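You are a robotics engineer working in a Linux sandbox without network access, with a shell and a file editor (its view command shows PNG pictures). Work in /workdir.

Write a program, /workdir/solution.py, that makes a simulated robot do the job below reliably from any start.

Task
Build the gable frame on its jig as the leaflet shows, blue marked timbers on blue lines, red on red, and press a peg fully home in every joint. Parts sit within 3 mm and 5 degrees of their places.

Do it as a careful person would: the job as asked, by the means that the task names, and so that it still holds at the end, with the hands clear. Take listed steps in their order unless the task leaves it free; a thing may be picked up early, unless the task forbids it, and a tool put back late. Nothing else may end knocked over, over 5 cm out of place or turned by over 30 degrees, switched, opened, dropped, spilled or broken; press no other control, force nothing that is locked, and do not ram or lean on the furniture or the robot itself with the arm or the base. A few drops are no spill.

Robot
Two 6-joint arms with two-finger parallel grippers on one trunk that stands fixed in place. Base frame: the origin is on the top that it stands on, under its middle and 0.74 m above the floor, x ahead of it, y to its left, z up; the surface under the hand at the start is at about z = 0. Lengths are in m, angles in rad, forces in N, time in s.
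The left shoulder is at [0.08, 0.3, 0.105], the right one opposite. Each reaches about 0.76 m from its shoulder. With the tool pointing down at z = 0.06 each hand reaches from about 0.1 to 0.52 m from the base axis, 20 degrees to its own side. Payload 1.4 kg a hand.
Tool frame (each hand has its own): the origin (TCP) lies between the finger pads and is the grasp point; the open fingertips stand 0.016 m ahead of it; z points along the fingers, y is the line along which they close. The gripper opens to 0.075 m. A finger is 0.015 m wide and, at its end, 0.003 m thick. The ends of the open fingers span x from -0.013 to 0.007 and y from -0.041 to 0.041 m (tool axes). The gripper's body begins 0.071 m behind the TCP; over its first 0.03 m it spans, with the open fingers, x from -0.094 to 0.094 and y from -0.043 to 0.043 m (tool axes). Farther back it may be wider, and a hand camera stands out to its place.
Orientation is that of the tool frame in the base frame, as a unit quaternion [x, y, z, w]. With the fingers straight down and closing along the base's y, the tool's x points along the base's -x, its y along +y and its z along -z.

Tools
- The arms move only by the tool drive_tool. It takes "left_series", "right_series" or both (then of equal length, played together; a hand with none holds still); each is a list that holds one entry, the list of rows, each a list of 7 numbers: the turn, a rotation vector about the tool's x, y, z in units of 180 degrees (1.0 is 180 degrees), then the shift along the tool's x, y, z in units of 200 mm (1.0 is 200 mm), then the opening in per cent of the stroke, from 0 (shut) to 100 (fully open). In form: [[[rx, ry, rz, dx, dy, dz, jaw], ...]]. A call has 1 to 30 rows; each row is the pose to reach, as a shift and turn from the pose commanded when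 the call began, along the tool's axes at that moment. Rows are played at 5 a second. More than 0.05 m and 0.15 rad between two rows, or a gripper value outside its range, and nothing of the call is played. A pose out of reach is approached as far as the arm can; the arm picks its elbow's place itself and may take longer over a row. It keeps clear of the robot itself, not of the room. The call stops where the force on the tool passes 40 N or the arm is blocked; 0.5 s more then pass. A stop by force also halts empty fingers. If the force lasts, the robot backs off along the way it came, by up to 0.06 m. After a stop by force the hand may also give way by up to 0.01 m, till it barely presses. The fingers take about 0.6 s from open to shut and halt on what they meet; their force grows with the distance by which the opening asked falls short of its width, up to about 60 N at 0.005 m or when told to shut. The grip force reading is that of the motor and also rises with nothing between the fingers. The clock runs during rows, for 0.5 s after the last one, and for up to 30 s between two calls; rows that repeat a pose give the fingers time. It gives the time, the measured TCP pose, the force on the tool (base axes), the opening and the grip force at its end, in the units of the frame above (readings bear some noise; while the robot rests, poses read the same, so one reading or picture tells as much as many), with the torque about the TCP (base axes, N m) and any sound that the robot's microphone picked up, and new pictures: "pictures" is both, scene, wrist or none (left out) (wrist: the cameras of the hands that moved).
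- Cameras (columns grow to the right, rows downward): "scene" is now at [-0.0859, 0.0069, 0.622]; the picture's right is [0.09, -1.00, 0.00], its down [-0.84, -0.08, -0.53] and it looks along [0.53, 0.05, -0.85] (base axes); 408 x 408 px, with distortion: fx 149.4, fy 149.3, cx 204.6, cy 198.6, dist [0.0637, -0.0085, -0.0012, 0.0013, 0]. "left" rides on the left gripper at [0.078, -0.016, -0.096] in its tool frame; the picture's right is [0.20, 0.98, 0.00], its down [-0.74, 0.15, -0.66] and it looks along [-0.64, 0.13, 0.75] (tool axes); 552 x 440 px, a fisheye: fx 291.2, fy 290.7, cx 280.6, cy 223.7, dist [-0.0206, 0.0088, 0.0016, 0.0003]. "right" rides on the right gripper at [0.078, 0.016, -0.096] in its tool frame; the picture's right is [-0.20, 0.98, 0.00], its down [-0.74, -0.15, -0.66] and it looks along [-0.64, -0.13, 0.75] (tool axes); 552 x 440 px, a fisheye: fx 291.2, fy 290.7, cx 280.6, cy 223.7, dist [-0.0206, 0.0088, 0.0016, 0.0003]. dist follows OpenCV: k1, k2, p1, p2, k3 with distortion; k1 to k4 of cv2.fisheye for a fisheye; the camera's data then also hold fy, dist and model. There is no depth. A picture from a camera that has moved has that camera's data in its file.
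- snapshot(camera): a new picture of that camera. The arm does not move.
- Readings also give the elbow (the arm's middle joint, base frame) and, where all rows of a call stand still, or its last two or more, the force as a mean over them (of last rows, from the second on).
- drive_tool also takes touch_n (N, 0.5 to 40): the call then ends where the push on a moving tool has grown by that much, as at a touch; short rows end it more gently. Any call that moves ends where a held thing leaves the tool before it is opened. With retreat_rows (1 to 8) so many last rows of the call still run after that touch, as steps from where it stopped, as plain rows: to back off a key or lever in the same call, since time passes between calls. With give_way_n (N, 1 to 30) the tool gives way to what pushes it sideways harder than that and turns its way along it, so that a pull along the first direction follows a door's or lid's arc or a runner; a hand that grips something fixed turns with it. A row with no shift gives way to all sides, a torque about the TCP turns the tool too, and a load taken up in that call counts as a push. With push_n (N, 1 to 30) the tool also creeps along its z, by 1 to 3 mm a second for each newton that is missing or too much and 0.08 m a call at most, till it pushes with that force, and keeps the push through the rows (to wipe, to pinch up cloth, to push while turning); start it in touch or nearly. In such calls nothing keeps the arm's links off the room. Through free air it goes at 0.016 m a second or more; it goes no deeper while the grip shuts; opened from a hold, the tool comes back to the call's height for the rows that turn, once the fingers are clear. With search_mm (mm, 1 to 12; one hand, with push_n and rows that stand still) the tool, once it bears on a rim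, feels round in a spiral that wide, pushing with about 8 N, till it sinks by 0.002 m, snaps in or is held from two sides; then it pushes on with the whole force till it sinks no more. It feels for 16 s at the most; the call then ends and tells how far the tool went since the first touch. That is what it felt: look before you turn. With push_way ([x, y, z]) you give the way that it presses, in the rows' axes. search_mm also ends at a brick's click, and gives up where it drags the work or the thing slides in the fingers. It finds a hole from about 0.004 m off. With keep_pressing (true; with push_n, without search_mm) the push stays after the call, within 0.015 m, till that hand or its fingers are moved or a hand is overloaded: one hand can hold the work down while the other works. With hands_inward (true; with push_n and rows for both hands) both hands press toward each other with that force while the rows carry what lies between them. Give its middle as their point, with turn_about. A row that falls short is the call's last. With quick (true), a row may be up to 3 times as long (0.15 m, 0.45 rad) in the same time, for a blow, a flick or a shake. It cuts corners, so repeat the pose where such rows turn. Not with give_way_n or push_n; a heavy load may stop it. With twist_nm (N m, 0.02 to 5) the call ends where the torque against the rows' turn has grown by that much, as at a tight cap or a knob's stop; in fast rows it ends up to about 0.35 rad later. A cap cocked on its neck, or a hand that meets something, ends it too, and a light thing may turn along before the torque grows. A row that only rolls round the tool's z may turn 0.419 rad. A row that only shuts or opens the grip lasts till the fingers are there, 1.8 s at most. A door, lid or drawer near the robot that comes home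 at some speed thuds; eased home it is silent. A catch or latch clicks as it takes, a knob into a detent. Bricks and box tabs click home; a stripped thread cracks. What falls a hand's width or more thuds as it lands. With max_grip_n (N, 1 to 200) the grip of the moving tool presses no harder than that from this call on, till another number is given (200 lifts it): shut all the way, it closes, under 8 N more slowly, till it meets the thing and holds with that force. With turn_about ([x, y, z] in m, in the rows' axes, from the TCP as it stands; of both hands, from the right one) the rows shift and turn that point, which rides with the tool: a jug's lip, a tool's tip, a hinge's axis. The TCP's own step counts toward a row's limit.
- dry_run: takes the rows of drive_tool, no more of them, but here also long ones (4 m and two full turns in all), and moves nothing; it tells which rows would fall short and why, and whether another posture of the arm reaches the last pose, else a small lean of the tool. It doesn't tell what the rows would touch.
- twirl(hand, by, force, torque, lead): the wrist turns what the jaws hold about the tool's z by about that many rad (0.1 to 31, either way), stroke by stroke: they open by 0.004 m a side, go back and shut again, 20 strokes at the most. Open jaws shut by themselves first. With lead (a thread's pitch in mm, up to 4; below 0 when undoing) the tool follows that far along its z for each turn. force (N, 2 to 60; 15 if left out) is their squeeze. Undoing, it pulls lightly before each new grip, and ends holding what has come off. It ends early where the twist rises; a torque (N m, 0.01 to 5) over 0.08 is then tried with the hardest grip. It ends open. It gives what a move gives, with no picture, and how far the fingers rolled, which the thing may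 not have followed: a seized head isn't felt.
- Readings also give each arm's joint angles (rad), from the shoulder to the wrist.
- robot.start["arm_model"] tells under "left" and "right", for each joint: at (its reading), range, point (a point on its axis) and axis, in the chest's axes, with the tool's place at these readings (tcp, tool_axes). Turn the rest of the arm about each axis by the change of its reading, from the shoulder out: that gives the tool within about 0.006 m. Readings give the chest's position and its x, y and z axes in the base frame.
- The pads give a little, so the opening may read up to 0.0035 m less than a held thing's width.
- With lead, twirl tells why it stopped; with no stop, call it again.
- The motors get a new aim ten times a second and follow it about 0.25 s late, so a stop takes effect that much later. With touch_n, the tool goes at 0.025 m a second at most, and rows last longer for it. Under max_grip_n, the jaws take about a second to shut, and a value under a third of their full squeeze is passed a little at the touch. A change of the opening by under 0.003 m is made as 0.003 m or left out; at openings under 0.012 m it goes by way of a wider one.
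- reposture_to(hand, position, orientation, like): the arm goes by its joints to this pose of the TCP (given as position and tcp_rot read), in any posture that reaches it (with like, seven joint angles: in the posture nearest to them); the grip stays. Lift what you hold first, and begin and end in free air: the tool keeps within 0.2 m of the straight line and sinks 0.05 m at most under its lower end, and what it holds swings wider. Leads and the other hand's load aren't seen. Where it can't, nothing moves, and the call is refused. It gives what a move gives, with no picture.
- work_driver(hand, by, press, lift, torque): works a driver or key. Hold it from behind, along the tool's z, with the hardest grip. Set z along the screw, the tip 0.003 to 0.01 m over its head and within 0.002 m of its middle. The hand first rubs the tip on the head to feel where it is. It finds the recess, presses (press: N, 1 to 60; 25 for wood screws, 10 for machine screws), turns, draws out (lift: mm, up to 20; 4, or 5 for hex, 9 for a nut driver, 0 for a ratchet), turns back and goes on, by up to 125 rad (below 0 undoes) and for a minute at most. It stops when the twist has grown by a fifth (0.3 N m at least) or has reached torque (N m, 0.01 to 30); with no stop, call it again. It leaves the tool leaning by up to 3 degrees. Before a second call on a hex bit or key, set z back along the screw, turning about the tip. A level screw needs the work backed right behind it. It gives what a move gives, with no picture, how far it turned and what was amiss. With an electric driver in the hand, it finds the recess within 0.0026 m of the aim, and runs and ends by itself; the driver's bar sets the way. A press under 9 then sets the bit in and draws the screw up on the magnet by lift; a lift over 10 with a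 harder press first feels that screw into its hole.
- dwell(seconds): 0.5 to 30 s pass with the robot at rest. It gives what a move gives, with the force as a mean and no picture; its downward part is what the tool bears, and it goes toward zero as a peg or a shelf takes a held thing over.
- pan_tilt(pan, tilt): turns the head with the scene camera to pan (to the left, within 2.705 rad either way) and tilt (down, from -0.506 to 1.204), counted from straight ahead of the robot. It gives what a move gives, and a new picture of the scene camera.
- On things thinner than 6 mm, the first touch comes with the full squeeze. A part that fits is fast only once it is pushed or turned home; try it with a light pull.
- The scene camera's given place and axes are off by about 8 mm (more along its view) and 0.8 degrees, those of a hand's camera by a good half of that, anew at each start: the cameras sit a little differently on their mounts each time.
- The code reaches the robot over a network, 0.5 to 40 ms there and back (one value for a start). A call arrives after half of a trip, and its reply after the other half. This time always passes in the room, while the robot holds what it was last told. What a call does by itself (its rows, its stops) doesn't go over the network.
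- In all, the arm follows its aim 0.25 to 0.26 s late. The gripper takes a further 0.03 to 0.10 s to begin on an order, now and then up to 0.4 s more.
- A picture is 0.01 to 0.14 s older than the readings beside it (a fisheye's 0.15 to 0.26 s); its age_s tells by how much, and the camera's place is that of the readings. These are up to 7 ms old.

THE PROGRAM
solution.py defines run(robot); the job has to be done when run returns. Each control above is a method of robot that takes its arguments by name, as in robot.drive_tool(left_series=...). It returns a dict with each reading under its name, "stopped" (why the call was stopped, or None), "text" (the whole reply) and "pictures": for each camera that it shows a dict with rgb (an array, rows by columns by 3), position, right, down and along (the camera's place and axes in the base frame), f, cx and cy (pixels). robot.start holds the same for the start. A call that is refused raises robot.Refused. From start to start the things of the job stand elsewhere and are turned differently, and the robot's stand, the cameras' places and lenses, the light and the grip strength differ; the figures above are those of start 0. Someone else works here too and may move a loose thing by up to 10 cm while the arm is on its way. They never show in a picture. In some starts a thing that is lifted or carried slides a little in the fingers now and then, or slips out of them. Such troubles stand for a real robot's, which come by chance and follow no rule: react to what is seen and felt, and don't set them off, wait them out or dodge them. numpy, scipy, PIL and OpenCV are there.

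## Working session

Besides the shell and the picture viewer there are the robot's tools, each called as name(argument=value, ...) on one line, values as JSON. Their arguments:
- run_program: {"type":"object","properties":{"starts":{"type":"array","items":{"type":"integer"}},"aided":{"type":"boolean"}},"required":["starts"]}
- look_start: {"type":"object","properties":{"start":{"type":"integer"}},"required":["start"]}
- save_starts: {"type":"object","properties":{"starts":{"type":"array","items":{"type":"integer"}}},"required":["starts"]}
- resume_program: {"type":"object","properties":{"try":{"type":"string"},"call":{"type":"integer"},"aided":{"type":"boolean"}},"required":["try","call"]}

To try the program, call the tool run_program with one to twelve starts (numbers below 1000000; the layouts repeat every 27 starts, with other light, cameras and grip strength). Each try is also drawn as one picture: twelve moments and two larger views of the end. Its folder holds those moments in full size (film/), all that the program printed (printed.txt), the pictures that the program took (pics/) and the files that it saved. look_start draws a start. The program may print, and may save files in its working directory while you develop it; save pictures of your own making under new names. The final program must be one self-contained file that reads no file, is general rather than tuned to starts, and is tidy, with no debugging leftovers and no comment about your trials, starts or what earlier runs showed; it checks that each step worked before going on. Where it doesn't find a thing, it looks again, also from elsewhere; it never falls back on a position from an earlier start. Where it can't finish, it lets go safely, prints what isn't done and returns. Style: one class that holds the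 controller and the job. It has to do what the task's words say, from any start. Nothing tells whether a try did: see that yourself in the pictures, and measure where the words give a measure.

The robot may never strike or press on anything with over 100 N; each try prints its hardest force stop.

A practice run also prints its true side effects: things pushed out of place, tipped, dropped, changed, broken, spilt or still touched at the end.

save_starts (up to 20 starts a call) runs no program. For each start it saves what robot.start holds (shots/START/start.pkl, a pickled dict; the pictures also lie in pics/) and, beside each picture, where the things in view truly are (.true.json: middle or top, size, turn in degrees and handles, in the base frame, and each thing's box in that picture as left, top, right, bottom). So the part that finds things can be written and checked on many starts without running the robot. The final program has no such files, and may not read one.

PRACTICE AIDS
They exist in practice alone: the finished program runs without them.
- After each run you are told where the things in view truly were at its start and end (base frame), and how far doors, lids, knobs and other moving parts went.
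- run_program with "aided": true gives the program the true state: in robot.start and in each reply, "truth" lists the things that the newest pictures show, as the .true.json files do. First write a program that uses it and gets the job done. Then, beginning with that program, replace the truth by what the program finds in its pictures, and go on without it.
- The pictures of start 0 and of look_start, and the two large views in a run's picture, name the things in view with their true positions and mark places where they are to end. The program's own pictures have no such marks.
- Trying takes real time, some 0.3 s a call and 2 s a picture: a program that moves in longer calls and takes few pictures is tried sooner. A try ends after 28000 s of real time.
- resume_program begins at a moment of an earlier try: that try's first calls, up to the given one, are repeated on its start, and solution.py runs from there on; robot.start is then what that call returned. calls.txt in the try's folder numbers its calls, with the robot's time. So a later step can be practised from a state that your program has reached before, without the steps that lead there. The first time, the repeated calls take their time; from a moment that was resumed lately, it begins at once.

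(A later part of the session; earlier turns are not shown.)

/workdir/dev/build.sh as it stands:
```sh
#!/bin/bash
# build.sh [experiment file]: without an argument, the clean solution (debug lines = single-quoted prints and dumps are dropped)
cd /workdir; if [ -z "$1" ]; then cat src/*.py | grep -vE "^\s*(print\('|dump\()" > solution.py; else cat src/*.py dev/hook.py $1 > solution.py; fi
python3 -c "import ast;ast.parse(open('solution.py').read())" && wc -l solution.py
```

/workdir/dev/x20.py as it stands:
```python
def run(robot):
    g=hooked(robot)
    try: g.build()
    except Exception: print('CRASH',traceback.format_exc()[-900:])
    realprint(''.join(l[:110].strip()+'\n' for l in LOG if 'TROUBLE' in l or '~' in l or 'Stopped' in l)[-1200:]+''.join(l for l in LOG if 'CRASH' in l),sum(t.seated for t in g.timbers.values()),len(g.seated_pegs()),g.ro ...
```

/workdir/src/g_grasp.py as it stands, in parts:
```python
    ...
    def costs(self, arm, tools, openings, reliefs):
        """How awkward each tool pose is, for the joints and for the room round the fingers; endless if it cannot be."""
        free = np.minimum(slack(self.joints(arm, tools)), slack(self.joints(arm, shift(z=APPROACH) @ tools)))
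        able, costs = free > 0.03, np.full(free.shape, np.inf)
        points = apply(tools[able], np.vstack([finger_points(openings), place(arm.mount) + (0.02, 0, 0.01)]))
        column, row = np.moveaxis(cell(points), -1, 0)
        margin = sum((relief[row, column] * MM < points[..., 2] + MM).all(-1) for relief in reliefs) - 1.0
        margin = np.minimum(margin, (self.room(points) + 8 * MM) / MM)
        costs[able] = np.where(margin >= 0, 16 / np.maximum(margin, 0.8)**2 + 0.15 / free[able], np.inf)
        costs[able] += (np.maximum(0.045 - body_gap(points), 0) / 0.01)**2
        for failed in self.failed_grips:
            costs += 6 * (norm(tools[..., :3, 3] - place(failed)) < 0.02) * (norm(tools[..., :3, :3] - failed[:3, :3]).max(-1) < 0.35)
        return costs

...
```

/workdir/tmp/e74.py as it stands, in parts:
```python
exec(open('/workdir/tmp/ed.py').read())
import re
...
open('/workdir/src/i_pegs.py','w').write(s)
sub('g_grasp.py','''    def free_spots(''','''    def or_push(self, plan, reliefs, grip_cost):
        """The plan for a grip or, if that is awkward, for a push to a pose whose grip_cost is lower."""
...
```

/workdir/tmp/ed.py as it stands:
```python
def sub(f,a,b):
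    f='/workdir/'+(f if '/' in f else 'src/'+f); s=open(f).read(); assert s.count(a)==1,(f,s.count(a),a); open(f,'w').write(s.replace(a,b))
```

```bash
cd /workdir; cat tmp/ed.py; cat tmp/t78.py; python3 - <<'E'
exec(open('tmp/ed.py').read())
sub('g_grasp.py','''endless if it cannot be."""
        free =''','''endless if it cannot be."""
        if len(tools) > 1 and tools.size > 50000:
            return np.concatenate([self.costs(arm, half, openings, reliefs) for half in np.array_split(tools, 2)])
        free =''')
E
/usr/bin/time -v python3 tmp/t78.py 2>&1 | egrep -v "^\s+(Page|Swaps|File|Socket|Signals|Average|Volunt|Invol|Major|Minor|Exit|Percent|System|Command)" | tail -20
```

```text
def sub(f,a,b):
    f='/workdir/'+(f if '/' in f else 'src/'+f); s=open(f).read(); assert s.count(a)==1,(f,s.count(a),a); open(f,'w').write(s.replace(a,b))
exec(open('/workdir/dev/lib.py').read())
for run,st,name in (('039_start1','trouble113.pkl','blue post'),('039_start4','trouble126.pkl','red post')):
    g=state(run,st); g.robot=SimpleNamespace(n=0); T=g.timbers[name]
    for k in range(3):
        t=time.time(); p=g.plan_timber(T)
        print(run,round(time.time()-t,1),place(T.pose),round(p.cost,1),p.arm.hand,place(p.tool),p.tool[:3,2],p.tool[:3,1],p.way,p.stop is not None)
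        g.failed_grips+=[T.pose@p.tool]*2
for run,xy in (('036_start14',(562,-59)),('036_start13',(160,-327))):
    g=state(run,'t7.pkl'); g.robot=SimpleNamespace(n=0); g.failed_grips=[]
    peg=min(g.pegs,key=lambda p:norm(place(p.pose)[:2]*1e3-xy))
    for k in range(3):
        t=time.time(); p=g.improve(g.plan_peg(peg,g.widened(peg)))
        print(run,round(time.time()-t,1),round(p.cost,1),p.arm.hand,p.width,place(p.tool),p.way); g.failed_grips+=[peg.pose@p.tool]*2
import resource; print(resource.getrusage(0).ru_maxrss/1e3,'MB')
bash: line 262: /usr/bin/time: No such file or directory
```

```bash
cd /workdir; python3 tmp/t78.py 2>&1 | tail -20; dev/build.sh dev/x20.py
```

```text
039_start1 9.3 [0.285 0.4   0.02 ] 8.1 left [-0.094  0.004  0.001] [-0.035  0.014 -0.999] [-0.989 -0.148  0.032] [ 0.125 -0.002  0.   ] False
039_start1 8.3 [0.285 0.4   0.02 ] 8.2 left [-0.092  0.009  0.002] [ 0.068 -0.405 -0.912] [-0.994  0.052 -0.097] [ 0.122 -0.002  0.   ] False
039_start1 8.8 [0.285 0.4   0.02 ] 8.2 left [-0.088  0.001 -0.002] [-0.035  0.066 -0.997] [-0.959  0.279  0.052] [ 0.119 -0.002  0.   ] False
039_start4 4.8 [ 0.642 -0.256  0.021] 12.0 right [0.022 0.004 0.005] [ 0.149 -0.367 -0.918] [ 0.     0.929 -0.371] None False
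039_start4 4.5 [ 0.642 -0.256  0.021] 12.5 right [-0.031  0.004  0.006] [-0.149 -0.367 -0.918] [ 0.     0.929 -0.371] None False
039_start4 5.5 [ 0.642 -0.256  0.021] 16.4 right [0.031 0.004 0.006] [-0.296 -0.354 -0.887] [-0.    -0.929  0.371] None True
036_start14 2.5 26.3 right 0 [-0.014 -0.013 -0.019] [ 0.021 -0.048  0.   ]
036_start14 2.9 26.6 right 0 [-0.031 -0.004  0.048] [0.02 0.05 0.  ]
036_start14 2.6 29.9 right 0 [-0.015 -0.014 -0.027] [ 0.001 -0.053  0.   ]
036_start13 2.5 16.3 right 0.008 [-0.015 -0.004  0.015] None
036_start13 2.8 16.4 right 0.035 [-0.012 -0.006  0.003] None
036_start13 2.8 18.5 right 0.013000000000000001 [-0.014 -0.001 -0.004] None
241.568 MB
2270 solution.py
```

run_program(starts=[1,4,5,7,8,9,10,12], aided=true)

```text
start 1: the program ran to its end; ended at 2463 s after 1093 calls; force stops 0; side effects: none; picture: runs/040_start1/film.png
truly, at the start (base frame, m): tie beam middle [0.353, 0.339, 0.01], turned -2.0 degrees; collar beam middle [0.46, 0.571, 0.01], turned 15.0 degrees; blue marked post middle [0.238, 0.472, 0.01], turned 13.0 degrees; blue marked brace middle [0.257, -0.221, 0.01], turned -1.0 degrees; blue marked rafter middle [0.348, -0.173, 0.01], turned -1.0 degrees; red marked post middle [0.448, -0.218, 0.01], turned 4.0 degrees; red marked brace middle [0.452, 0.461, 0.01], turned 18.0 degrees; red marked rafter middle [0.375, 0.385, 0.01], turned 0.0 degrees; oak peg middle [0.665, -0.311, 0.007], turned -69.0 degrees; oak peg middle [0.12, -0.199, 0.007], turned -81.0 degrees; oak peg middle [0.61, -0.184, 0.007], turned 90.0 degrees; oak peg middle [0.391, -0.267, 0.007], turned -9.0 degrees; oak peg middle [0.43, -0.371, 0.007], turned 64.0 degrees; oak peg middle [0.341, -0.262, 0.007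], turned 3.0 degrees; oak peg middle [0.652, -0.189, 0.007], turned 106.0 degrees; oak peg middle [0.155, -0.26, 0.007], turned 176.0 degrees
truly, at the end (base frame, m): tie beam middle [0.368, 0.081, 0.022], turned -90.0 degrees; collar beam middle [0.44, 0.081, 0.022], turned -90.0 degrees; blue marked post middle [0.306, 0.185, 0.022], turned 0.0 degrees; blue marked brace middle [0.336, 0.153, 0.022], turned -45.0 degrees; blue marked rafter middle [0.431, 0.168, 0.022], turned -45.0 degrees; red marked post middle [0.306, -0.024, 0.022], turned 0.0 degrees; red marked brace middle [0.336, 0.008, 0.022], turned 45.0 degrees; red marked rafter middle [0.431, -0.007, 0.022], turned 45.0 degrees; oak peg middle [0.368, 0.186, 0.03], turned 44.0 degrees; oak peg middle [0.303, -0.024, 0.03], turned 55.0 degrees; oak peg middle [0.368, -0.024, 0.03], turned 16.0 degrees; oak peg middle [0.368, 0.231, 0.03], turned 95.0 degrees; oak peg middle [0.13, -0.347, 0.006], turned -87.0 degrees; oak peg middle [0.44, 0.159, 0.03], turned 45.0 degrees; oak peg middle [0.368, 0.041, 0.03], turned 27.0 degrees; oak peg middle [0.303, 0.185, 0.03], turned 84.0 degrees
s moved 568
TROUBLE a peg has moved 669
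TROUBLE the right arm stopped short (out of reach) 863
TROUBLE the right arm stopped short (out of reach) 874
TROUBLE the right arm stopped short (out of reach) 884
TROUBLE the right arm stopped short (out of reach) 945
TROUBLE the right arm stopped short (out of reach) 950
TROUBLE the right arm stopped short (out of reach) 954
TROUBLE the right arm stopped short (out of reach) 958
TROUBLE the right arm stopped short (out of reach) 962
TROUBLE the right arm stopped short (out of reach) 969
TROUBLE the right arm stopped short (out of reach) 980
TROUBLE the right arm stopped short (out of reach) 989
TROUBLE the right arm stopped short (out of reach) 994
TROUBLE the right arm stopped short (out of reach) 998
TROUBLE the right arm stopped short (out of reach) 1024
TROUBLE the right arm stopped short (out of reach) 1029
TROUBLE the right arm stopped short (out of reach) 1034
TROUBLE the right arm stopped short (out of reach) 1039
TROUBLE the right arm stopped short (out of reach) 1044
TROUBLE the right arm stopped short (out of reach) 1064
TROUBLE the right arm stopped short (out of reach) 1087
Stopped: the right arm stopped short (out of reach).
 8 10 1092

start 4: the program ran to its end; ended at 1882 s after 867 calls; force stops 0; side effects: none; picture: runs/040_start4/film.png
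truly, at the start (base frame, m): tie beam middle [0.397, 0.324, 0.01], turned -5.0 degrees; collar beam middle [0.433, 0.538, 0.01], turned 100.0 degrees; blue marked post middle [0.292, 0.452, 0.01], turned 20.0 degrees; blue marked brace middle [0.279, -0.223, 0.01], turned -2.0 degrees; blue marked rafter middle [0.362, -0.158, 0.01], turned 0.0 degrees; red marked post middle [0.575, -0.265, 0.01], turned 103.0 degrees; red marked rafter middle [0.375, 0.385, 0.01], turned 0.0 degrees; oak peg middle [0.441, -0.404, 0.007], turned -3.0 degrees; oak peg middle [0.189, -0.276, 0.007], turned -126.0 degrees; oak peg middle [0.549, -0.134, 0.006], turned -66.0 degrees; oak peg middle [0.136, -0.242, 0.007], turned -57.0 degrees; oak peg middle [0.521, -0.284, 0.007], turned -82.0 degrees; oak peg middle [0.384, -0.213, 0.007], turned 160.0 degrees; oak peg middle [0.147, -0.172, 0.007], turned -101.0 degrees; oak peg middle [0.281, -0.458, 0.007], turned 74.0 degrees; peg block middle [0.375, -0.31, 0.013], turned -90.0 degrees
truly, at the end (base frame, m): tie beam middle [0.369, 0.081, 0.022], turned -90.0 degrees; collar beam middle [0.44, 0.081, 0.022], turned -90.0 degrees; blue marked post middle [0.306, 0.185, 0.022], turned 0.0 degrees; blue marked brace middle [0.336, 0.153, 0.022], turned -45.0 degrees; blue marked rafter middle [0.431, 0.169, 0.022], turned -45.0 degrees; red marked post middle [0.307, -0.024, 0.022], turned 0.0 degrees; red marked brace middle [0.336, 0.008, 0.022], turned 45.0 degrees; red marked rafter middle [0.431, -0.006, 0.022], turned 45.0 degrees; oak peg middle [0.369, 0.041, 0.031], turned 71.0 degrees; oak peg middle [0.519, 0.081, 0.03], turned -6.0 degrees; oak peg middle [0.44, 0.159, 0.03], turned 70.0 degrees; oak peg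 middle [0.369, -0.024, 0.03], turned 63.0 degrees; oak peg middle [0.441, 0.003, 0.03], turned 54.0 degrees; oak peg middle [0.369, -0.069, 0.03], turned 31.0 degrees; peg block middle [0.379, -0.308, 0.013], turned -92.0 degrees; folded work shorts middle [0.202, -0.76, 0.024], turned 1.0 degrees
TROUBLE the red brace has slid in the fingers 175
TROUBLE the left arm stopped short (stopped in row 4 (left hand): the held thing left the tool; the commanded
TROUBLE a peg has moved 693
 8 11 867

start 5: the program ran to its end; ended at 1688 s after 771 calls; force stops 0; side effects: none; picture: runs/040_start5/film.png
truly, at the start (base frame, m): tie beam middle [0.366, 0.273, 0.01], turned -1.0 degrees; collar beam middle [0.296, 0.436, 0.01], turned -4.0 degrees; blue marked post middle [0.459, 0.533, 0.01], turned -26.0 degrees; blue marked brace middle [0.286, -0.284, 0.01], turned 1.0 degrees; blue marked rafter middle [0.369, -0.23, 0.01], turned -1.0 degrees; red marked post middle [0.465, -0.275, 0.01], turned 0.0 degrees; red marked brace middle [0.575, 0.394, 0.01], turned -13.0 degrees; red marked rafter middle [0.354, 0.33, 0.01], turned -4.0 degrees; oak peg middle [0.636, -0.271, 0.007], turned 82.0 degrees; oak peg middle [0.168, -0.408, 0.007], turned -118.0 degrees; oak peg middle [0.158, -0.304, 0.007], turned 76.0 degrees; oak peg middle [0.169, -0.21, 0.007], turned -67.0 degrees; oak peg middle [0.117, -0.051, 0.007], turned -73.0 degrees; oak peg middle [0.47, -0.444, 0.007], turned 47.0 degrees; oak peg middle [0.441, -0.187, 0.007], turned -168.0 degrees; oak peg middle [0.348, -0.483, 0.007], turned -123.0 degrees
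truly, at the end (base frame, m): tie beam middle [0.369, 0.031, 0.022], turned -90.0 degrees; collar beam middle [0.441, 0.031, 0.022], turned -90.0 degrees; blue marked post middle [0.307, 0.135, 0.022], turned 1.0 degrees; blue marked brace middle [0.336, 0.103, 0.022], turned -45.0 degrees; blue marked rafter middle [0.431, 0.119, 0.022], turned -45.0 degrees; red marked post middle [0.308, -0.075, 0.022], turned 1.0 degrees; red marked brace middle [0.337, -0.042, 0.022], turned 45.0 degrees; red marked rafter middle [0.432, -0.056, 0.022], turned 45.0 degrees; oak peg middle [0.37, -0.074, 0.03], turned 19.0 degrees; oak peg middle [0.442, -0.047, 0.03], turned 22.0 degrees; oak peg middle [0.519, 0.032, 0.03], turned 80.0 degrees; oak peg middle [0.37, -0.119, 0.031], turned 31.0 degrees; oak peg middle [0.44, 0.109, 0.03], turned 90.0 degrees; oak peg middle [0.369, -0.009, 0.03], turned 26.0 degrees; peg block middle [0.375, -0.36, 0.013], turned -90.0 degrees
TROUBLE the collar beam has moved 259
TROUBLE a peg has moved 562
TROUBLE the right arm stopped short (stopped in row 22 (right hand): the arm was blocked (forearm on something
TROUBLE the fingers missed the peg 722
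TROUBLE the fingers missed the peg 733
TROUBLE the fingers missed the peg 744
TROUBLE the fingers missed the peg 754
 8 11 771

start 7: the program ran to its end; ended at 2026 s after 903 calls; force stops 0; side effects: none; picture: runs/040_start7/film.png
truly, at the start (base frame, m): tie beam middle [0.388, 0.344, 0.01], turned -1.0 degrees; collar beam middle [0.289, 0.502, 0.01], turned -2.0 degrees; blue marked post middle [0.375, 0.584, 0.01], turned -18.0 degrees; blue marked brace middle [0.285, -0.225, 0.01], turned 0.0 degrees; blue marked rafter middle [0.308, -0.18, 0.01], turned -3.0 degrees; red marked post middle [0.578, -0.252, 0.01], turned 25.0 degrees; red marked brace middle [0.471, 0.442, 0.01], turned -1.0 degrees; red marked rafter middle [0.385, 0.388, 0.01], turned 1.0 degrees; oak peg middle [0.12, -0.141, 0.007], turned 103.0 degrees; oak peg middle [0.3, -0.264, 0.007], turned -19.0 degrees; oak peg middle [0.446, -0.404, 0.007], turned -148.0 degrees; oak peg middle [0.415, -0.132, 0.012], turned -70.0 degrees; oak peg middle [0.347, -0.135, 0.012], turned -99.0 degrees; oak peg middle [0.492, -0.143, 0.006], turned -99.0 degrees; oak peg middle [0.563, -0.146, 0.006], turned 126.0 degrees; oak peg middle [0.474, -0.214, 0.007], turned -54.0 degrees
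truly, at the end (base frame, m): tie beam middle [0.368, 0.08, 0.022], turned -90.0 degrees; collar beam middle [0.44, 0.08, 0.022], turned -90.0 degrees; blue marked post middle [0.306, 0.185, 0.022], turned 0.0 degrees; blue marked brace middle [0.336, 0.152, 0.022], turned -45.0 degrees; blue marked rafter middle [0.431, 0.168, 0.022], turned -45.0 degrees; red marked post middle [0.306, -0.025, 0.022], turned 0.0 degrees; red marked brace middle [0.336, 0.007, 0.022], turned 45.0 degrees; red marked rafter middle [0.431, -0.007, 0.022], turned 45.0 degrees; oak peg middle [0.368, -0.025, 0.03], turned 67.0 degrees; oak peg middle [0.369, -0.07, 0.031], turned 46.0 degrees; oak peg middle [0.44, 0.002, 0.031], turned 27.0 degrees; oak peg middle [0.518, 0.08, 0.03], turned -54.0 degrees; oak peg middle [0.368, 0.04, 0.03], turned -18.0 degrees; oak peg middle [0.44, 0.158, 0.03], turned -136.0 degrees; peg block middle [0.377, -0.309, 0.013], turned -91.0 degrees; folded work shorts middle [0.202, -0.76, 0.024], turned 1.0 degrees
TROUBLE the left arm stopped short (stopped in row 8 (left hand): the held thing left the tool; the commanded
TROUBLE the fingers missed the peg 373
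TROUBLE the fingers missed the peg 384
TROUBLE the fingers missed the peg 395
TROUBLE the fingers missed the peg 405
TROUBLE the jig is not where it was 410
TROUBLE a peg is not in its joint 414
TROUBLE a peg has moved 424
TROUBLE a peg has moved 611
TROUBLE a peg has moved 750
TROUBLE a peg has moved 836
TROUBLE a peg has moved 846
TROUBLE a peg has moved 868
 8 11 903

start 8: the program ran to its end; ended at 1672 s after 797 calls; force stops 0; side effects: none; picture: runs/040_start8/film.png
truly, at the start (base frame, m): tie beam middle [0.381, 0.318, 0.01], turned -2.0 degrees; collar beam middle [0.439, 0.567, 0.01], turned 170.0 degrees; blue marked post middle [0.295, 0.559, 0.01], turned -85.0 degrees; blue marked brace middle [0.285, -0.225, 0.01], turned 0.0 degrees; blue marked rafter middle [0.375, -0.17, 0.01], turned 0.0 degrees; red marked post middle [0.463, -0.224, 0.01], turned 0.0 degrees; red marked brace middle [0.487, 0.489, 0.01], turned 18.0 degrees; red marked rafter middle [0.313, 0.409, 0.01], turned -3.0 degrees; oak peg middle [0.416, -0.135, 0.006], turned -66.0 degrees; oak peg middle [0.161, -0.287, 0.007], turned -175.0 degrees; oak peg middle [0.123, -0.191, 0.007], turned 85.0 degrees; oak peg middle [0.577, -0.356, 0.007], turned -60.0 degrees; oak peg middle [0.402, -0.463, 0.007], turned -4.0 degrees; oak peg middle [0.499, -0.139, 0.007], turned -167.0 degrees; oak peg middle [0.543, -0.171, 0.007], turned 23.0 degrees; oak peg middle [0.198, -0.379, 0.007], turned 51.0 degrees
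truly, at the end (base frame, m): tie beam middle [0.369, 0.081, 0.022], turned -90.0 degrees; collar beam middle [0.441, 0.081, 0.022], turned -90.0 degrees; blue marked post middle [0.306, 0.185, 0.022], turned 0.0 degrees; blue marked brace middle [0.336, 0.153, 0.022], turned -45.0 degrees; blue marked rafter middle [0.431, 0.169, 0.022], turned -45.0 degrees; red marked post middle [0.307, -0.025, 0.022], turned 0.0 degrees; red marked brace middle [0.336, 0.008, 0.022], turned 45.0 degrees; red marked rafter middle [0.431, -0.007, 0.022], turned 45.0 degrees; oak peg middle [0.518, 0.081, 0.03], turned -8.0 degrees; oak peg middle [0.368, 0.186, 0.03], turned 133.0 degrees; oak peg middle [0.368, 0.121, 0.03], turned 49.0 degrees; oak peg middle [0.368, 0.231, 0.031], turned 77.0 degrees; oak peg middle [0.441, 0.159, 0.03], turned 65.0 degrees; oak peg middle [0.441, 0.003, 0.03], turned 85.0 degrees; peg block middle [0.375, -0.31, 0.013], turned -90.0 degrees; folded work shorts middle [0.202, -0.76, 0.024], turned 1.0 degrees
TROUBLE the left arm stopped short (stopped in row 6 (left hand): the held thing left the tool; the commanded
TROUBLE a peg has moved 627
TROUBLE a peg has moved 705
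TROUBLE the fingers missed the peg 759
TROUBLE the fingers missed the peg 769
TROUBLE the fingers missed the peg 779
 8 11 797

start 9: the program ran to its end; ended at 1374 s after 625 calls; force stops 0; side effects: none; picture: runs/040_start9/film.png
truly, at the start (base frame, m): tie beam middle [0.449, 0.326, 0.01], turned -1.0 degrees; collar beam middle [0.333, 0.569, 0.01], turned 129.0 degrees; blue marked post middle [0.28, 0.432, 0.01], turned 0.0 degrees; blue marked brace middle [0.287, -0.217, 0.01], turned -1.0 degrees; blue marked rafter middle [0.375, -0.17, 0.01], turned 0.0 degrees; red marked post middle [0.543, -0.244, 0.01], turned 3.0 degrees; red marked brace middle [0.565, 0.44, 0.01], turned 76.0 degrees; red marked rafter middle [0.351, 0.387, 0.01], turned 1.0 degrees; oak peg middle [0.141, -0.09, 0.007], turned -100.0 degrees; oak peg middle [0.416, -0.207, 0.007], turned -175.0 degrees; oak peg middle [0.27, -0.401, 0.007], turned 47.0 degrees; oak peg middle [0.326, -0.384, 0.007], turned -22.0 degrees; oak peg middle [0.563, -0.334, 0.007], turned 41.0 degrees; oak peg middle [0.401, -0.384, 0.007], turned 159.0 degrees; oak peg middle [0.174, -0.227, 0.007], turned -109.0 degrees; oak peg middle [0.215, -0.274, 0.007], turned 107.0 degrees
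truly, at the end (base frame, m): tie beam middle [0.369, 0.081, 0.022], turned -90.0 degrees; collar beam middle [0.441, 0.081, 0.022], turned -90.0 degrees; blue marked post middle [0.307, 0.186, 0.022], turned 0.0 degrees; blue marked brace middle [0.336, 0.153, 0.022], turned -45.0 degrees; blue marked rafter middle [0.431, 0.168, 0.022], turned -45.0 degrees; red marked post middle [0.307, -0.024, 0.022], turned 0.0 degrees; red marked brace middle [0.336, 0.008, 0.022], turned 45.0 degrees; red marked rafter middle [0.431, -0.007, 0.022], turned 45.0 degrees; oak peg middle [0.369, -0.024, 0.03], turned 68.0 degrees; oak peg middle [0.441, 0.159, 0.03], turned 85.0 degrees; oak peg middle [0.441, 0.003, 0.03], turned 62.0 degrees; oak peg middle [0.518, 0.081, 0.03], turned 45.0 degrees; peg block middle [0.375, -0.31, 0.013], turned -90.0 degrees; folded work shorts middle [0.202, -0.76, 0.024], turned 1.0 degrees; folded work shorts middle [0.21, -0.766, 0.008], turned -1.0 degrees
 8 11 625

start 10: the program ran to its end; ended at 1637 s after 747 calls; force stops 0; side effects: none; picture: runs/040_start10/film.png
truly, at the start (base frame, m): tie beam middle [0.312, 0.338, 0.01], turned 1.0 degrees; collar beam middle [0.291, 0.516, 0.01], turned -2.0 degrees; blue marked post middle [0.412, 0.459, 0.01], turned 5.0 degrees; blue marked brace middle [0.285, -0.225, 0.01], turned 0.0 degrees; blue marked rafter middle [0.377, -0.154, 0.01], turned 1.0 degrees; red marked post middle [0.536, -0.339, 0.01], turned 95.0 degrees; red marked brace middle [0.343, 0.616, 0.01], turned -173.0 degrees; red marked rafter middle [0.4, 0.385, 0.01], turned -2.0 degrees; oak peg middle [0.396, -0.22, 0.007], turned 161.0 degrees; oak peg middle [0.297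, -0.257, 0.007], turned 163.0 degrees; oak peg middle [0.129, -0.086, 0.007], turned 129.0 degrees; oak peg middle [0.448, -0.223, 0.007], turned 130.0 degrees; oak peg middle [0.405, -0.378, 0.007], turned 64.0 degrees; oak peg middle [0.47, -0.371, 0.007], turned -155.0 degrees; oak peg middle [0.485, -0.457, 0.007], turned -4.0 degrees; oak peg middle [0.25, -0.28, 0.007], turned 88.0 degrees
truly, at the end (base frame, m): tie beam middle [0.368, 0.081, 0.022], turned -90.0 degrees; collar beam middle [0.44, 0.081, 0.022], turned -90.0 degrees; blue marked post middle [0.306, 0.185, 0.022], turned 0.0 degrees; blue marked brace middle [0.336, 0.153, 0.022], turned -45.0 degrees; blue marked rafter middle [0.431, 0.169, 0.022], turned -45.0 degrees; red marked post middle [0.306, -0.024, 0.022], turned 0.0 degrees; red marked brace middle [0.336, 0.008, 0.022], turned 45.0 degrees; red marked rafter middle [0.431, -0.007, 0.022], turned 45.0 degrees; oak peg middle [0.518, 0.081, 0.03], turned 83.0 degrees; oak peg middle [0.44, 0.159, 0.03], turned 65.0 degrees; oak peg middle [0.44, 0.003, 0.03], turned 50.0 degrees; oak peg middle [0.368, -0.069, 0.03], turned 41.0 degrees; oak peg middle [0.368, -0.024, 0.03], turned 22.0 degrees; peg block middle [0.375, -0.31, 0.013], turned -90.0 degrees; folded work shorts middle [0.202, -0.76, 0.024], turned 1.0 degrees; folded work shorts middle [0.21, -0.766, 0.008], turned -1.0 degrees
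 8 11 747

start 12: the program ran to its end; ended at 1469 s after 699 calls; force stops 0; side effects: none; picture: runs/040_start12/film.png
truly, at the start (base frame, m): tie beam middle [0.421, 0.33, 0.01], turned -3.0 degrees; collar beam middle [0.162, 0.501, 0.01], turned 8.0 degrees; blue marked post middle [0.358, 0.493, 0.01], turned 10.0 degrees; blue marked brace middle [0.264, -0.237, 0.01], turned 9.0 degrees; blue marked rafter middle [0.375, -0.17, 0.01], turned 0.0 degrees; red marked post middle [0.583, -0.234, 0.01], turned 118.0 degrees; red marked brace middle [0.549, 0.462, 0.01], turned -8.0 degrees; red marked rafter middle [0.407, 0.385, 0.01], turned 3.0 degrees; oak peg middle [0.435, -0.224, 0.007], turned 116.0 degrees; oak peg middle [0.205, -0.333, 0.007], turned -80.0 degrees; oak peg middle [0.448, -0.395, 0.007], turned -22.0 degrees; oak peg middle [0.102, -0.092, 0.007], turned 15.0 degrees; oak peg middle [0.215, -0.425, 0.007], turned -94.0 degrees; oak peg middle [0.304, -0.4, 0.007], turned -148.0 degrees; oak peg middle [0.151, -0.252, 0.007], turned 63.0 degrees; oak peg middle [0.452, -0.442, 0.007], turned -40.0 degrees
truly, at the end (base frame, m): tie beam middle [0.369, 0.081, 0.022], turned -90.0 degrees; collar beam middle [0.441, 0.081, 0.022], turned -90.0 degrees; blue marked post middle [0.306, 0.186, 0.022], turned 0.0 degrees; blue marked brace middle [0.336, 0.153, 0.022], turned -45.0 degrees; blue marked rafter middle [0.431, 0.169, 0.022], turned -45.0 degrees; red marked post middle [0.308, -0.024, 0.022], turned 0.0 degrees; red marked brace middle [0.337, 0.008, 0.022], turned 45.0 degrees; red marked rafter middle [0.432, -0.006, 0.022], turned 45.0 degrees; oak peg middle [0.442, 0.003, 0.03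], turned 52.0 degrees; oak peg middle [0.44, 0.159, 0.03], turned 68.0 degrees; oak peg middle [0.37, -0.024, 0.03], turned 69.0 degrees; oak peg middle [0.519, 0.082, 0.03], turned 178.0 degrees; peg block middle [0.375, -0.31, 0.013], turned -90.0 degrees; folded work shorts middle [0.202, -0.76, 0.024], turned 1.0 degrees; folded work shorts middle [0.21, -0.766, 0.008], turned -1.0 degrees
TROUBLE the blue post has moved 105
TROUBLE the right arm stopped short (out of reach) 641
TROUBLE a peg has moved 654
 8 11 699
```

```bash
cd /workdir; awk '/saved p9/,0' runs/040_start1/log.txt | cut -c1-330 | head -70
```

```text
saved p9.pkl at call 859 clock 1840.4 cpu 304
peg 859 16.5 right 0.008 True [ 114.721 -354.112    6.5  ] [-0.952 -0.    -0.307] None
   ! 863 drive_tool None ["right hand out of reach, approached as far as the arm can: row 3 (row 3: the arm would meet the robot's body; short by 0.005 m and 0.0 rad)"]
TROUBLE the right arm stopped short (out of reach) 863
saved trouble863.pkl at call 863 clock 1850.7 cpu 307
    detour 869 0.018937637454510676
peg 871 25.4 right 0.008 True [ 111.539 -351.496    6.5  ] [-0.951 -0.    -0.308] None
   ! 874 drive_tool None ["right hand out of reach, approached as far as the arm can: row 3 (row 3: the arm would meet the robot's body; short by 0.005 m and 0.0 rad)"]
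TROUBLE the right arm stopped short (out of reach) 874
saved trouble874.pkl at call 874 clock 1878.5 cpu 316
    detour 879 0.03854038586816015
peg 881 23.0 right 0.008 True [ 111.405 -352.367    6.5  ] [-0.79  -0.    -0.613] None
   ! 884 drive_tool None ["right hand out of reach, approached as far as the arm can: row 3 (row 3: the arm would meet the robot's body; short by 0.005 m and 0.0 rad)"]
TROUBLE the right arm stopped short (out of reach) 884
saved trouble884.pkl at call 884 clock 1906.0 cpu 324
leaflet 47.830223 [ 0.228  0.    -0.012]
peg 943 28.1 right 0.035 False [ 111.639 -353.858    6.5  ] [-0.196  0.969 -0.148] None
   ! 945 drive_tool None ["right hand out of reach, approached as far as the arm can: row 10 (row 10: the arm would meet the robot's body; short by 0.014 m and 0.087 rad)"]
TROUBLE the right arm stopped short (out of reach) 945
saved trouble945.pkl at call 945 clock 2076.0 cpu 395
peg 949 28.4 right 0.035 False [ 111.639 -353.858    6.5  ] [0.002 1.    0.   ] None
   ! 950 drive_tool None ["right hand out of reach, approached as far as the arm can: row 2 (row 2: the arm would meet the robot's body; short by 0.002 m and 0.052 rad)"]
TROUBLE the right arm stopped short (out of reach) 950
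saved trouble950.pkl at call 950 clock 2088.7 cpu 403
peg 953 28.0 right 0.008 True [ 111.639 -353.858    6.5  ] [-0.793 -0.    -0.61 ] None
   ! 954 drive_tool None ["right hand out of reach, approached as far as the arm can: row 1 (row 1: the arm would meet the robot's body; short by 0.007 m and 0.07 rad)"]
TROUBLE the right arm stopped short (out of reach) 954
saved trouble954.pkl at call 954 clock 2101.8 cpu 412
peg 957 30.4 right 0.008 True [ 111.639 -353.858    6.5  ] [-0.951  0.    -0.309] None
   ! 958 drive_tool None ["right hand out of reach, approached as far as the arm can: row 1 (row 1: the arm would meet the robot's body; short by 0.004 m and 0.052 rad)"]
TROUBLE the right arm stopped short (out of reach) 958
saved trouble958.pkl at call 958 clock 2113.8 cpu 420
peg 961 32.1 right 0.035 False [ 111.639 -353.858    6.5  ] [0.062 0.998 0.032] None
   ! 962 drive_tool None ["right hand out of reach, approached as far as the arm can: row 1 (row 1: the arm would meet the robot's body; short by 0.003 m and 0.052 rad)"]
TROUBLE the right arm stopped short (out of reach) 962
saved trouble962.pkl at call 962 clock 2127.0 cpu 429
peg 965 34.4 right 0.035 False [ 111.639 -353.858    6.5  ] [0. 1. 0.] None
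   ! 966 drive_tool None ["right hand out of reach, approached as far as the arm can: row 1 (row 1: the arm would meet the robot's body; short by 0.003 m and 0.052 rad)"]
   ! 969 drive_tool None ["right hand out of reach, approached as far as the arm can: row 2 (row 2: the arm would meet the robot's body; short by 0.004 m and 0.035 rad)"]
TROUBLE the right arm stopped short (out of reach) 969
saved trouble969.pkl at call 969 clock 2142.6 cpu 438
peg 976 35.2 right 0.008 True [ 112.334 -351.444    6.5  ] [-0.792 -0.    -0.61 ] None
   ! 977 drive_tool None ["right hand out of reach, approached as far as the arm can: row 20 (row 20: the arm would meet the robot's body; short by 0.002 m and 0.07 rad)"]
   ! 980 drive_tool None ["right hand out of reach, approached as far as the arm can: row 3 (row 3: the arm would meet the robot's body; short by 0.004 m and 0.052 rad)"]
TROUBLE the right arm stopped short (out of reach) 980
saved trouble980.pkl at call 980 clock 2172.0 cpu 450
peg 988 35.7 right 0.035 False [ 111.473 -351.626    6.5  ] [-0.199  0.969 -0.147] None
   ! 989 drive_tool None ["right hand out of reach, approached as far as the arm can: row 12 (row 12: the arm would meet the robot's body; short by 0.009 m and 0.122 rad)"]
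TROUBLE the right arm stopped short (out of reach) 989
saved trouble989.pkl at call 989 clock 2197.2 cpu 460
peg 993 37.3 right 0.008 True [ 111.473 -351.626    6.5  ] [-0.953 -0.    -0.303] None
   ! 994 drive_tool None ["right hand out of reach, approached as far as the arm can: row 3 (row 3: the arm would meet the robot's body; short by 0.003 m and 0.07 rad)"]
TROUBLE the right arm stopped short (out of reach) 994
saved trouble994.pkl at call 994 clock 2214.9 cpu 472
peg 997 37.9 right 0.013 False [ 111.473 -351.626    6.5  ] [-0.928  0.343 -0.142] None
   ! 998 drive_tool None ["right hand out of reach, approached as far as the arm can: row 1 (row 1: the arm would meet the robot's body; short by 0.003 m and 0.052 rad)"]
TROUBLE the right arm stopped short (out of reach) 998
saved trouble998.pkl at call 998 clock 2228.3 cpu 482
peg 1001 36.6 right 0 False [ 111.473 -351.626    6.5  ] [-0.259  0.851 -0.457] [-0.022 -0.053  0.   ]
    descended [-1.2  0.5  0.6]
peg 1011 38.8 right 0 False [ 112.201 -351.278    6.5  ] [ 0.238  0.847 -0.475] [-0.024 -0.057  0.   ]
   ! 1012 drive_tool None ["right hand out of reach, approached as far as the arm can: row 14 (row 14: the arm would meet the robot's body; short by 0.005 m and 0.052 rad)"]
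    descended [-1.7  0.4  0.2]
peg 1023 11.4 right 0.008 True [ 103.222 -362.887    6.5  ] [-0.787  0.    -0.617] None
   ! 1024 drive_tool None ["right hand out of reach, approached as far as the arm can: row 12 (row 12: the arm would meet the robot's body; short by 0.008 m and 0.122 rad)"]
TROUBLE the right arm stopped short (out of reach) 1024
saved trouble1024.pkl at call 1024 clock 2300.7 cpu 504
peg 1028 17.6 right 0.008 True [ 103.222 -362.887    6.5  ] [-0.789 -0.    -0.614] None
   ! 1029 drive_tool None ["right hand out of reach, approached as far as the arm can: row 2 (row 2: the arm would meet the robot's body; short by 0.008 m and 0.105 rad)"]
TROUBLE the right arm stopped short (out of reach) 1029
```

```bash
cd /workdir; grep -n -B6 -A3 "forearm" runs/040_start5/log.txt | cut -c1-400 | head -40; grep -B4 -A2 "out of reach" runs/040_start12/log.txt | cut -c1-330 | head -20
```

```text
319-  checked 611 16 0.76 0.92 [0.1 0.1 0.8]
320-saved p8.pkl at call 611 clock 1358.2 cpu 171
321-peg 611 13.8 right 0.008 True [ 147.475 -307.909    6.5  ] [-0.801 -0.    -0.599] None
322-    descended [-0.4  1.9  1.9]
323-   picked 618 0.97 0.0065
324-   joint ('tie beam', 'blue post', (0, 105)) 0.26 1.1 nominal [ 5.133  0.    40.932]
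325:   ! 619 drive_tool stopped in row 22 (right hand): the arm was blocked (forearm on something outside); the commanded pose is now the measured one []
326:TROUBLE the right arm stopped short (stopped in row 22 (right hand): the arm was blocked (forearm on something outside); the commanded pose is now the measured one) 619
327-saved trouble619.pkl at call 619 clock 1384.8 cpu 176
328-peg 629 0.8 right 0.008 True [277.909 -18.651  18.5  ] [-1.  0.  0.] None
329-    descended [0.3 0.7 1.3]
peg 627 7.5 right 0.008 True [ 148.754 -251.775    6.5  ] [-0.794  0.    -0.608] None
    descended [-1.3  0.   1.6]
   picked 634 0.94 0.0065
   joint ('blue rafter', 'red rafter', (150, 0)) 0.4 1.6 nominal [ 8.908  0.    40.616]
   ! 641 drive_tool None ['right hand out of reach, approached as far as the arm can: row 1 (row 1: joint 4 at its end (1 is at the shoulder); short by 0.0 m and 0.052 rad)']
TROUBLE the right arm stopped short (out of reach) 641
saved trouble641.pkl at call 641 clock 1343.4 cpu 182
peg 652 9.2 left 0.013 False [273.357  38.603  30.149] [-0.762  0.124  0.636] None
```

```bash
cd /workdir; cat src/a_geometry.py | sed -n 1,234p | grep -n -A200 "^# .*arm" | head -170 | cut -d- -f2- | cut -c1-170
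```

```text
------------------------------------------------------------------------------------- arms

SIDE = {"left": 1, "right": -1}
LOWER = np.array([-2.5, -1.53, 0.5, -1.5359, -1.5359, -2.059])  # the elbow is never let straight
UPPER = np.array([2.5, 2.05, 3.05, 1.5359, 1.5359, 2.059])
JOINT_AXES = (Z, Y, Y, Y, Z, Z)
SHOULDER, UPPER_ARM, FOREARM, ELBOW_RISE, WRIST = 0.02, 0.264, 0.245, 0.06, 0.074
FLANGE = shift(0.044, 0, 0.1663)
STROKE, FINGERTIP = 0.075, 0.016
STIFFNESS = np.array([80, 80, 80, 10, 10, 10])  # of the joints' servos (N m per rad)
DOWN = spin(Y, np.pi)
# Sections of a finger in the tool frame (mm): z, from x, to x, thickness.
FINGER = ((16, -8, 6, 3), (-8, -18, 7, 9), (-50, -47, 8, 31), (-66, -58, 8, 31))
# The gripper's body: its outline in the tool's x and z, and half its width.
BODY, BODY_HALF = np.array([(14, -66), (-96, -53), (-96, -110), (14, -110)]) * MM, 48 * MM


def arm_base(hand):
    return np.array([0.06, 0.3 * SIDE[hand], 0.105])


def body_gap(points):
    """Least distance of each set of points from the head's pole and the arms' feet."""
    feet = [norm(points[..., :2] - arm_base(hand)[:2]) - 0.06 for hand in SIDE]
    return np.minimum.reduce([norm(points[..., :2]) - 0.075, *feet]).min(-1)


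def links(hand, q):
    """The frames of the six joints and of the tool."""
    q = np.moveaxis(q, -1, 0)
    steps = (shift(*arm_base(hand)) @ spin(Z, q[0]),
             shift(SHOULDER) @ spin(Y, q[1]),
             shift(z=UPPER_ARM) @ spin(Y, q[2] - np.pi / 2),
             shift(FOREARM, 0, ELBOW_RISE) @ spin(Y, q[3]),
             shift(WRIST) @ spin(Z, q[4]),
             spin(Y, np.pi / 2) @ spin(Z, q[5]),
             FLANGE)
    return list(itertools.accumulate(steps, np.matmul))


def forward(hand, q):
    return links(hand, q)[-1]


def inverse(hand, tool):
    """Joint angles for a tool pose; NaN where the arm is too short."""
    wrist = place(tool @ inv(FLANGE)) - arm_base(hand)
    yaw = np.arctan2(wrist[..., 1], wrist[..., 0])
    local = spin(Z, -yaw) @ tool
    bend = np.arcsin(np.clip(local[..., 1, 2], -1, 1))
    pitch = np.arctan2(-local[..., 2, 2], local[..., 0, 2])
    out = norm(wrist[..., :2]) - SHOULDER - WRIST * np.cos(pitch)
    up = wrist[..., 2] + WRIST * np.sin(pitch)
    span, fore = np.hypot(out, up), np.hypot(FOREARM, ELBOW_RISE)
    with np.errstate(invalid="ignore"):
        lift = np.arctan2(out, up) - np.arccos((UPPER_ARM**2 + span**2 - fore**2) / (2 * UPPER_ARM * span))
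        elbow = np.arccos((span**2 - UPPER_ARM**2 - fore**2) / (2 * UPPER_ARM * fore))
    elbow = elbow + np.arctan2(ELBOW_RISE, FOREARM)
    roll = heading(spin(Y, -np.pi / 2) @ spin(Z, -bend) @ spin(Y, -pitch) @ local)
    return np.stack([yaw, lift, elbow, pitch - lift - elbow + np.pi / 2, bend, roll], -1)


def slack(q):
    """How far the joints are from their limits; negative where the pose is out of reach."""
    return np.nan_to_num(np.minimum(q - LOWER, UPPER - q).min(-1), nan=-1.0)


def jacobian(hand, q, pivot):
    """Twist about the pivot for each joint, as columns."""
    frames = links(hand, q)
    axes = np.stack([frame[..., :3, axis] for frame, axis in zip(frames, JOINT_AXES)], -2)
    levers = pivot[..., None, :] - np.stack([place(frame) for frame in frames[:6]], -2)
    return np.swapaxes(np.concatenate([axes, np.cross(axes, levers)], -1), -1, -2)


def strain(hand, q, point, force):
    """How far the aims must lie beyond the joints for a point of the tool to press with this force."""
    return force @ jacobian(hand, q, apply(forward(hand, q), point[None])[0])[3:] / STIFFNESS


def gravity_torque(hand, q):
    """Rough torque of the arm's own weight on each joint, which makes the links sag."""
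    frames = links(hand, q)
    torque = 0.0
    for last, centre, mass in ((1, (0, 0, 0.13), 1.4), (2, (0.12, 0, 0.03), 1.0),
                               (3, (0.05, 0, 0), 0.7), (5, (0, 0, 0.07), 0.75)):
        lift = jacobian(hand, q, place(frames[last] @ shift(*centre)))[..., 5, :]
        torque = torque - 9.81 * mass * lift * (np.arange(6) <= last)
    return torque


def upright(hand, position, pitch=0.0, roll=0.0, lean=0.0):
    """A tool pose that points down, then is pitched away from its arm, leaned and rolled."""
    position = np.asarray(position, float)
    out = position - arm_base(hand)
    return (shift(*np.moveaxis(position, -1, 0)) @ spin(Z, np.arctan2(out[..., 1], out[..., 0]))
            @ spin(Y, -np.asarray(pitch)) @ spin(X, lean) @ DOWN @ spin(Z, roll))


def finger_points(openings):
    """Close-set points on the fingers at these openings and on the body's underside, in the tool frame."""
    z, x0, x1, thick = (np.interp([16, 12, 8, 3, -2, -8, -15, -23, -34], [s[0] for s in FINGER[::-1]], column) * MM
                        for column in np.transpose(FINGER[::-1]))
    points = [np.stack(np.broadcast_arrays(np.linspace(x0, x1, 6), side * (opening / 2 + out * thick), z), -1)
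              for opening in openings for side in (-1, 1) for out in (0, 1)]
    underside = [around(BODY, y, 7)[:8, [X, Z, Y]] for y in np.linspace(-BODY_HALF, BODY_HALF, 9)]
    return np.vstack([np.reshape(points, (-1, 3)), *underside])


def gripper_solids(opening):
    """The fingers and the gripper's body in the tool frame, each as two rings of points."""
    def ring(z, x0, x1, y0, y1):
        return around(np.array([(x0, y0), (x1, y0), (x1, y1), (x0, y1)]) * MM, z * MM, 3)

    solids = [np.vstack([around(BODY, y, 3)[:, [X, Z, Y]] for y in (-BODY_HALF, BODY_HALF)])]
    for side in (-1, 1):
        rings = [ring(z, x0, x1, side * opening / MM / 2, side * (opening / MM / 2 + thick))
                 for z, x0, x1, thick in FINGER]
        solids += [np.vstack(pair) for pair in zip(rings, rings[1:])]
    return solids
```

```bash
cd /workdir; cat dev/lib.py; sed -n 615,625p runs/040_start5/calls.txt | cut -c1-260
```

```text
import pickle, sys, json, glob, os, time
open('/workdir/tmp/all.py','w').write(''.join(open(f).read() for f in sorted(glob.glob('/workdir/src/*.py'))));exec(compile(open('/workdir/tmp/all.py').read(),'/workdir/tmp/all.py','exec'))
np.set_printoptions(precision=3,suppress=True,linewidth=170)
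def oldpics(run,tag=None):
    L=pickle.load(open(f'/workdir/runs/{run}/log.pkl','rb'));out=[];last=None
    for t,res,c in L:
        if 'clock' in res: last=res
        if res.get('pictures') and (tag is None or t==tag):
            for cam,p in res['pictures'].items(): p['cam']=cam;p['res']=last;p['cmd']=c;p['tag']=t;out.append(p)
    return out
def tile(ims,cols,out='/workdir/tmp/a.png',sc=1):
    h=max(m.shape[0] for m in ims);w=max(m.shape[1] for m in ims)
    W=np.zeros((h*((len(ims)+cols-1)//cols),w*cols,3),np.uint8)
    for i,m in enumerate(ims): W[(i//cols)*h:(i//cols)*h+m.shape[0],(i%cols)*w:(i%cols)*w+m.shape[1]]=m if m.ndim==3 else m[...,None]
    if sc!=1: W=cv2.resize(W,None,fx=sc,fy=sc,interpolation=cv2.INTER_CUBIC if sc>1 else cv2.INTER_AREA)
    cv2.imwrite(out,W[...,::-1])
def bright(m,g=1.4): return np.clip(m.astype(float)*g,0,255).astype(np.uint8)
def overlay(view,sets,sc=2,g=1.3):
    im=cv2.resize(bright(view.picture['rgb'],g),None,fx=sc,fy=sc,interpolation=cv2.INTER_CUBIC)
    for P,col in sets:
        for u in project(view,P[:,:3]):
            if abs(u).max()<2000: cv2.circle(im,tuple(np.round(((u+.5)*sc-.5)*16).astype(int).tolist()),14,col,-1,cv2.LINE_AA,4)
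    return im
def truth(s):
    seen={}
    for c in ['scene','left','right']:
        for t in json.load(open(f'/workdir/shots/{s}/pics/000_{c}.true.json'))['things']:
            seen[(t['name'],tuple(t['centre']))]=t
    return list(seen.values())
def readpose(res,h):
    T=shift(*res[h+'_position']);T[:3,:3]=Rotation.from_quat(res[h+'_tcp_rot']).as_matrix();return T
def offline(run):
    s=int(run.split('start')[1]); st=pickle.load(open(f'/workdir/shots/{s}/start.pkl','rb'))
    return GableBuilder(SimpleNamespace(start=st))
def oldview(g,p):
    h=p['cam'];arm=g.left if h=='left' else g.right
    arm.q=inverse(h,readpose(p['res'],h));T=shift(*p['cmd'][h][0]);T[:3,:3]=p['cmd'][h][1];arm.aim=inverse(h,T);arm.width=p['res'][h+'_grip_width']
    return g.make_view(arm,p)
def tname(n): return n.replace(' marked','')
GR={}
def state(run,name):
    g=GableBuilder.__new__(GableBuilder);g.__dict__.update(pickle.load(open(f'/workdir/runs/{run}/{name}','rb')))
    for n,t in g.timbers.items():
        for k,x in timber_model(n).__dict__.items():
            if k not in('pose','seated','last_seen','rolled_about') or k not in t.__dict__: t.__dict__[k]=x
    g.__dict__.setdefault('leaflet',shift(0.22,-0.01,-BOARD_TOP));g.__dict__.setdefault('leaflet_margin',0.025);g.__dict__.setdefault('block',block_model());g.__dict__.setdefault('failed_grips',[]);g.__dict__.setdefault('pegs',[]);g.__dict__.setdefault('stirred',None);g.lines=jig_lines(list(g.timbers.values()))
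    return g
def views(run,g,who=None,lo=0,hi=9999):
    out=[]
    for f in sorted(glob.glob(f'/workdir/runs/{run}/v/*.pkl')):
        if not lo<=int(f[-8:-4])<=hi: continue
        d=pickle.load(open(f,'rb'))
        if who and who not in d['who']: continue
        d['picture']['rgb']=cv2.imdecode(d.pop('png'),1);v=SimpleNamespace(**d);v.keys=None;v.arm=g.left if v.hand=='left' else g.right
        v.free=g.free_pixels(v,g.view_tool(v),v.width);v.oak=oak_map(v.picture['rgb'],np.percentile(v.arm.board_tints,60,0)) if getattr(v.arm,'board_tints',None) else None;out.append(v)
    return out
615 1374.2 s drive_tool
616 1376.1 s drive_tool
617 1377.7 s drive_tool
618 1379.8 s drive_tool
619 1384.8 s drive_tool
620 1386.2 s drive_tool
621 1387.0 s reposture_to
622 1388.3 s drive_tool
623 1395.7 s drive_tool
624 1396.8 s drive_tool
625 1397.8 s drive_tool
```

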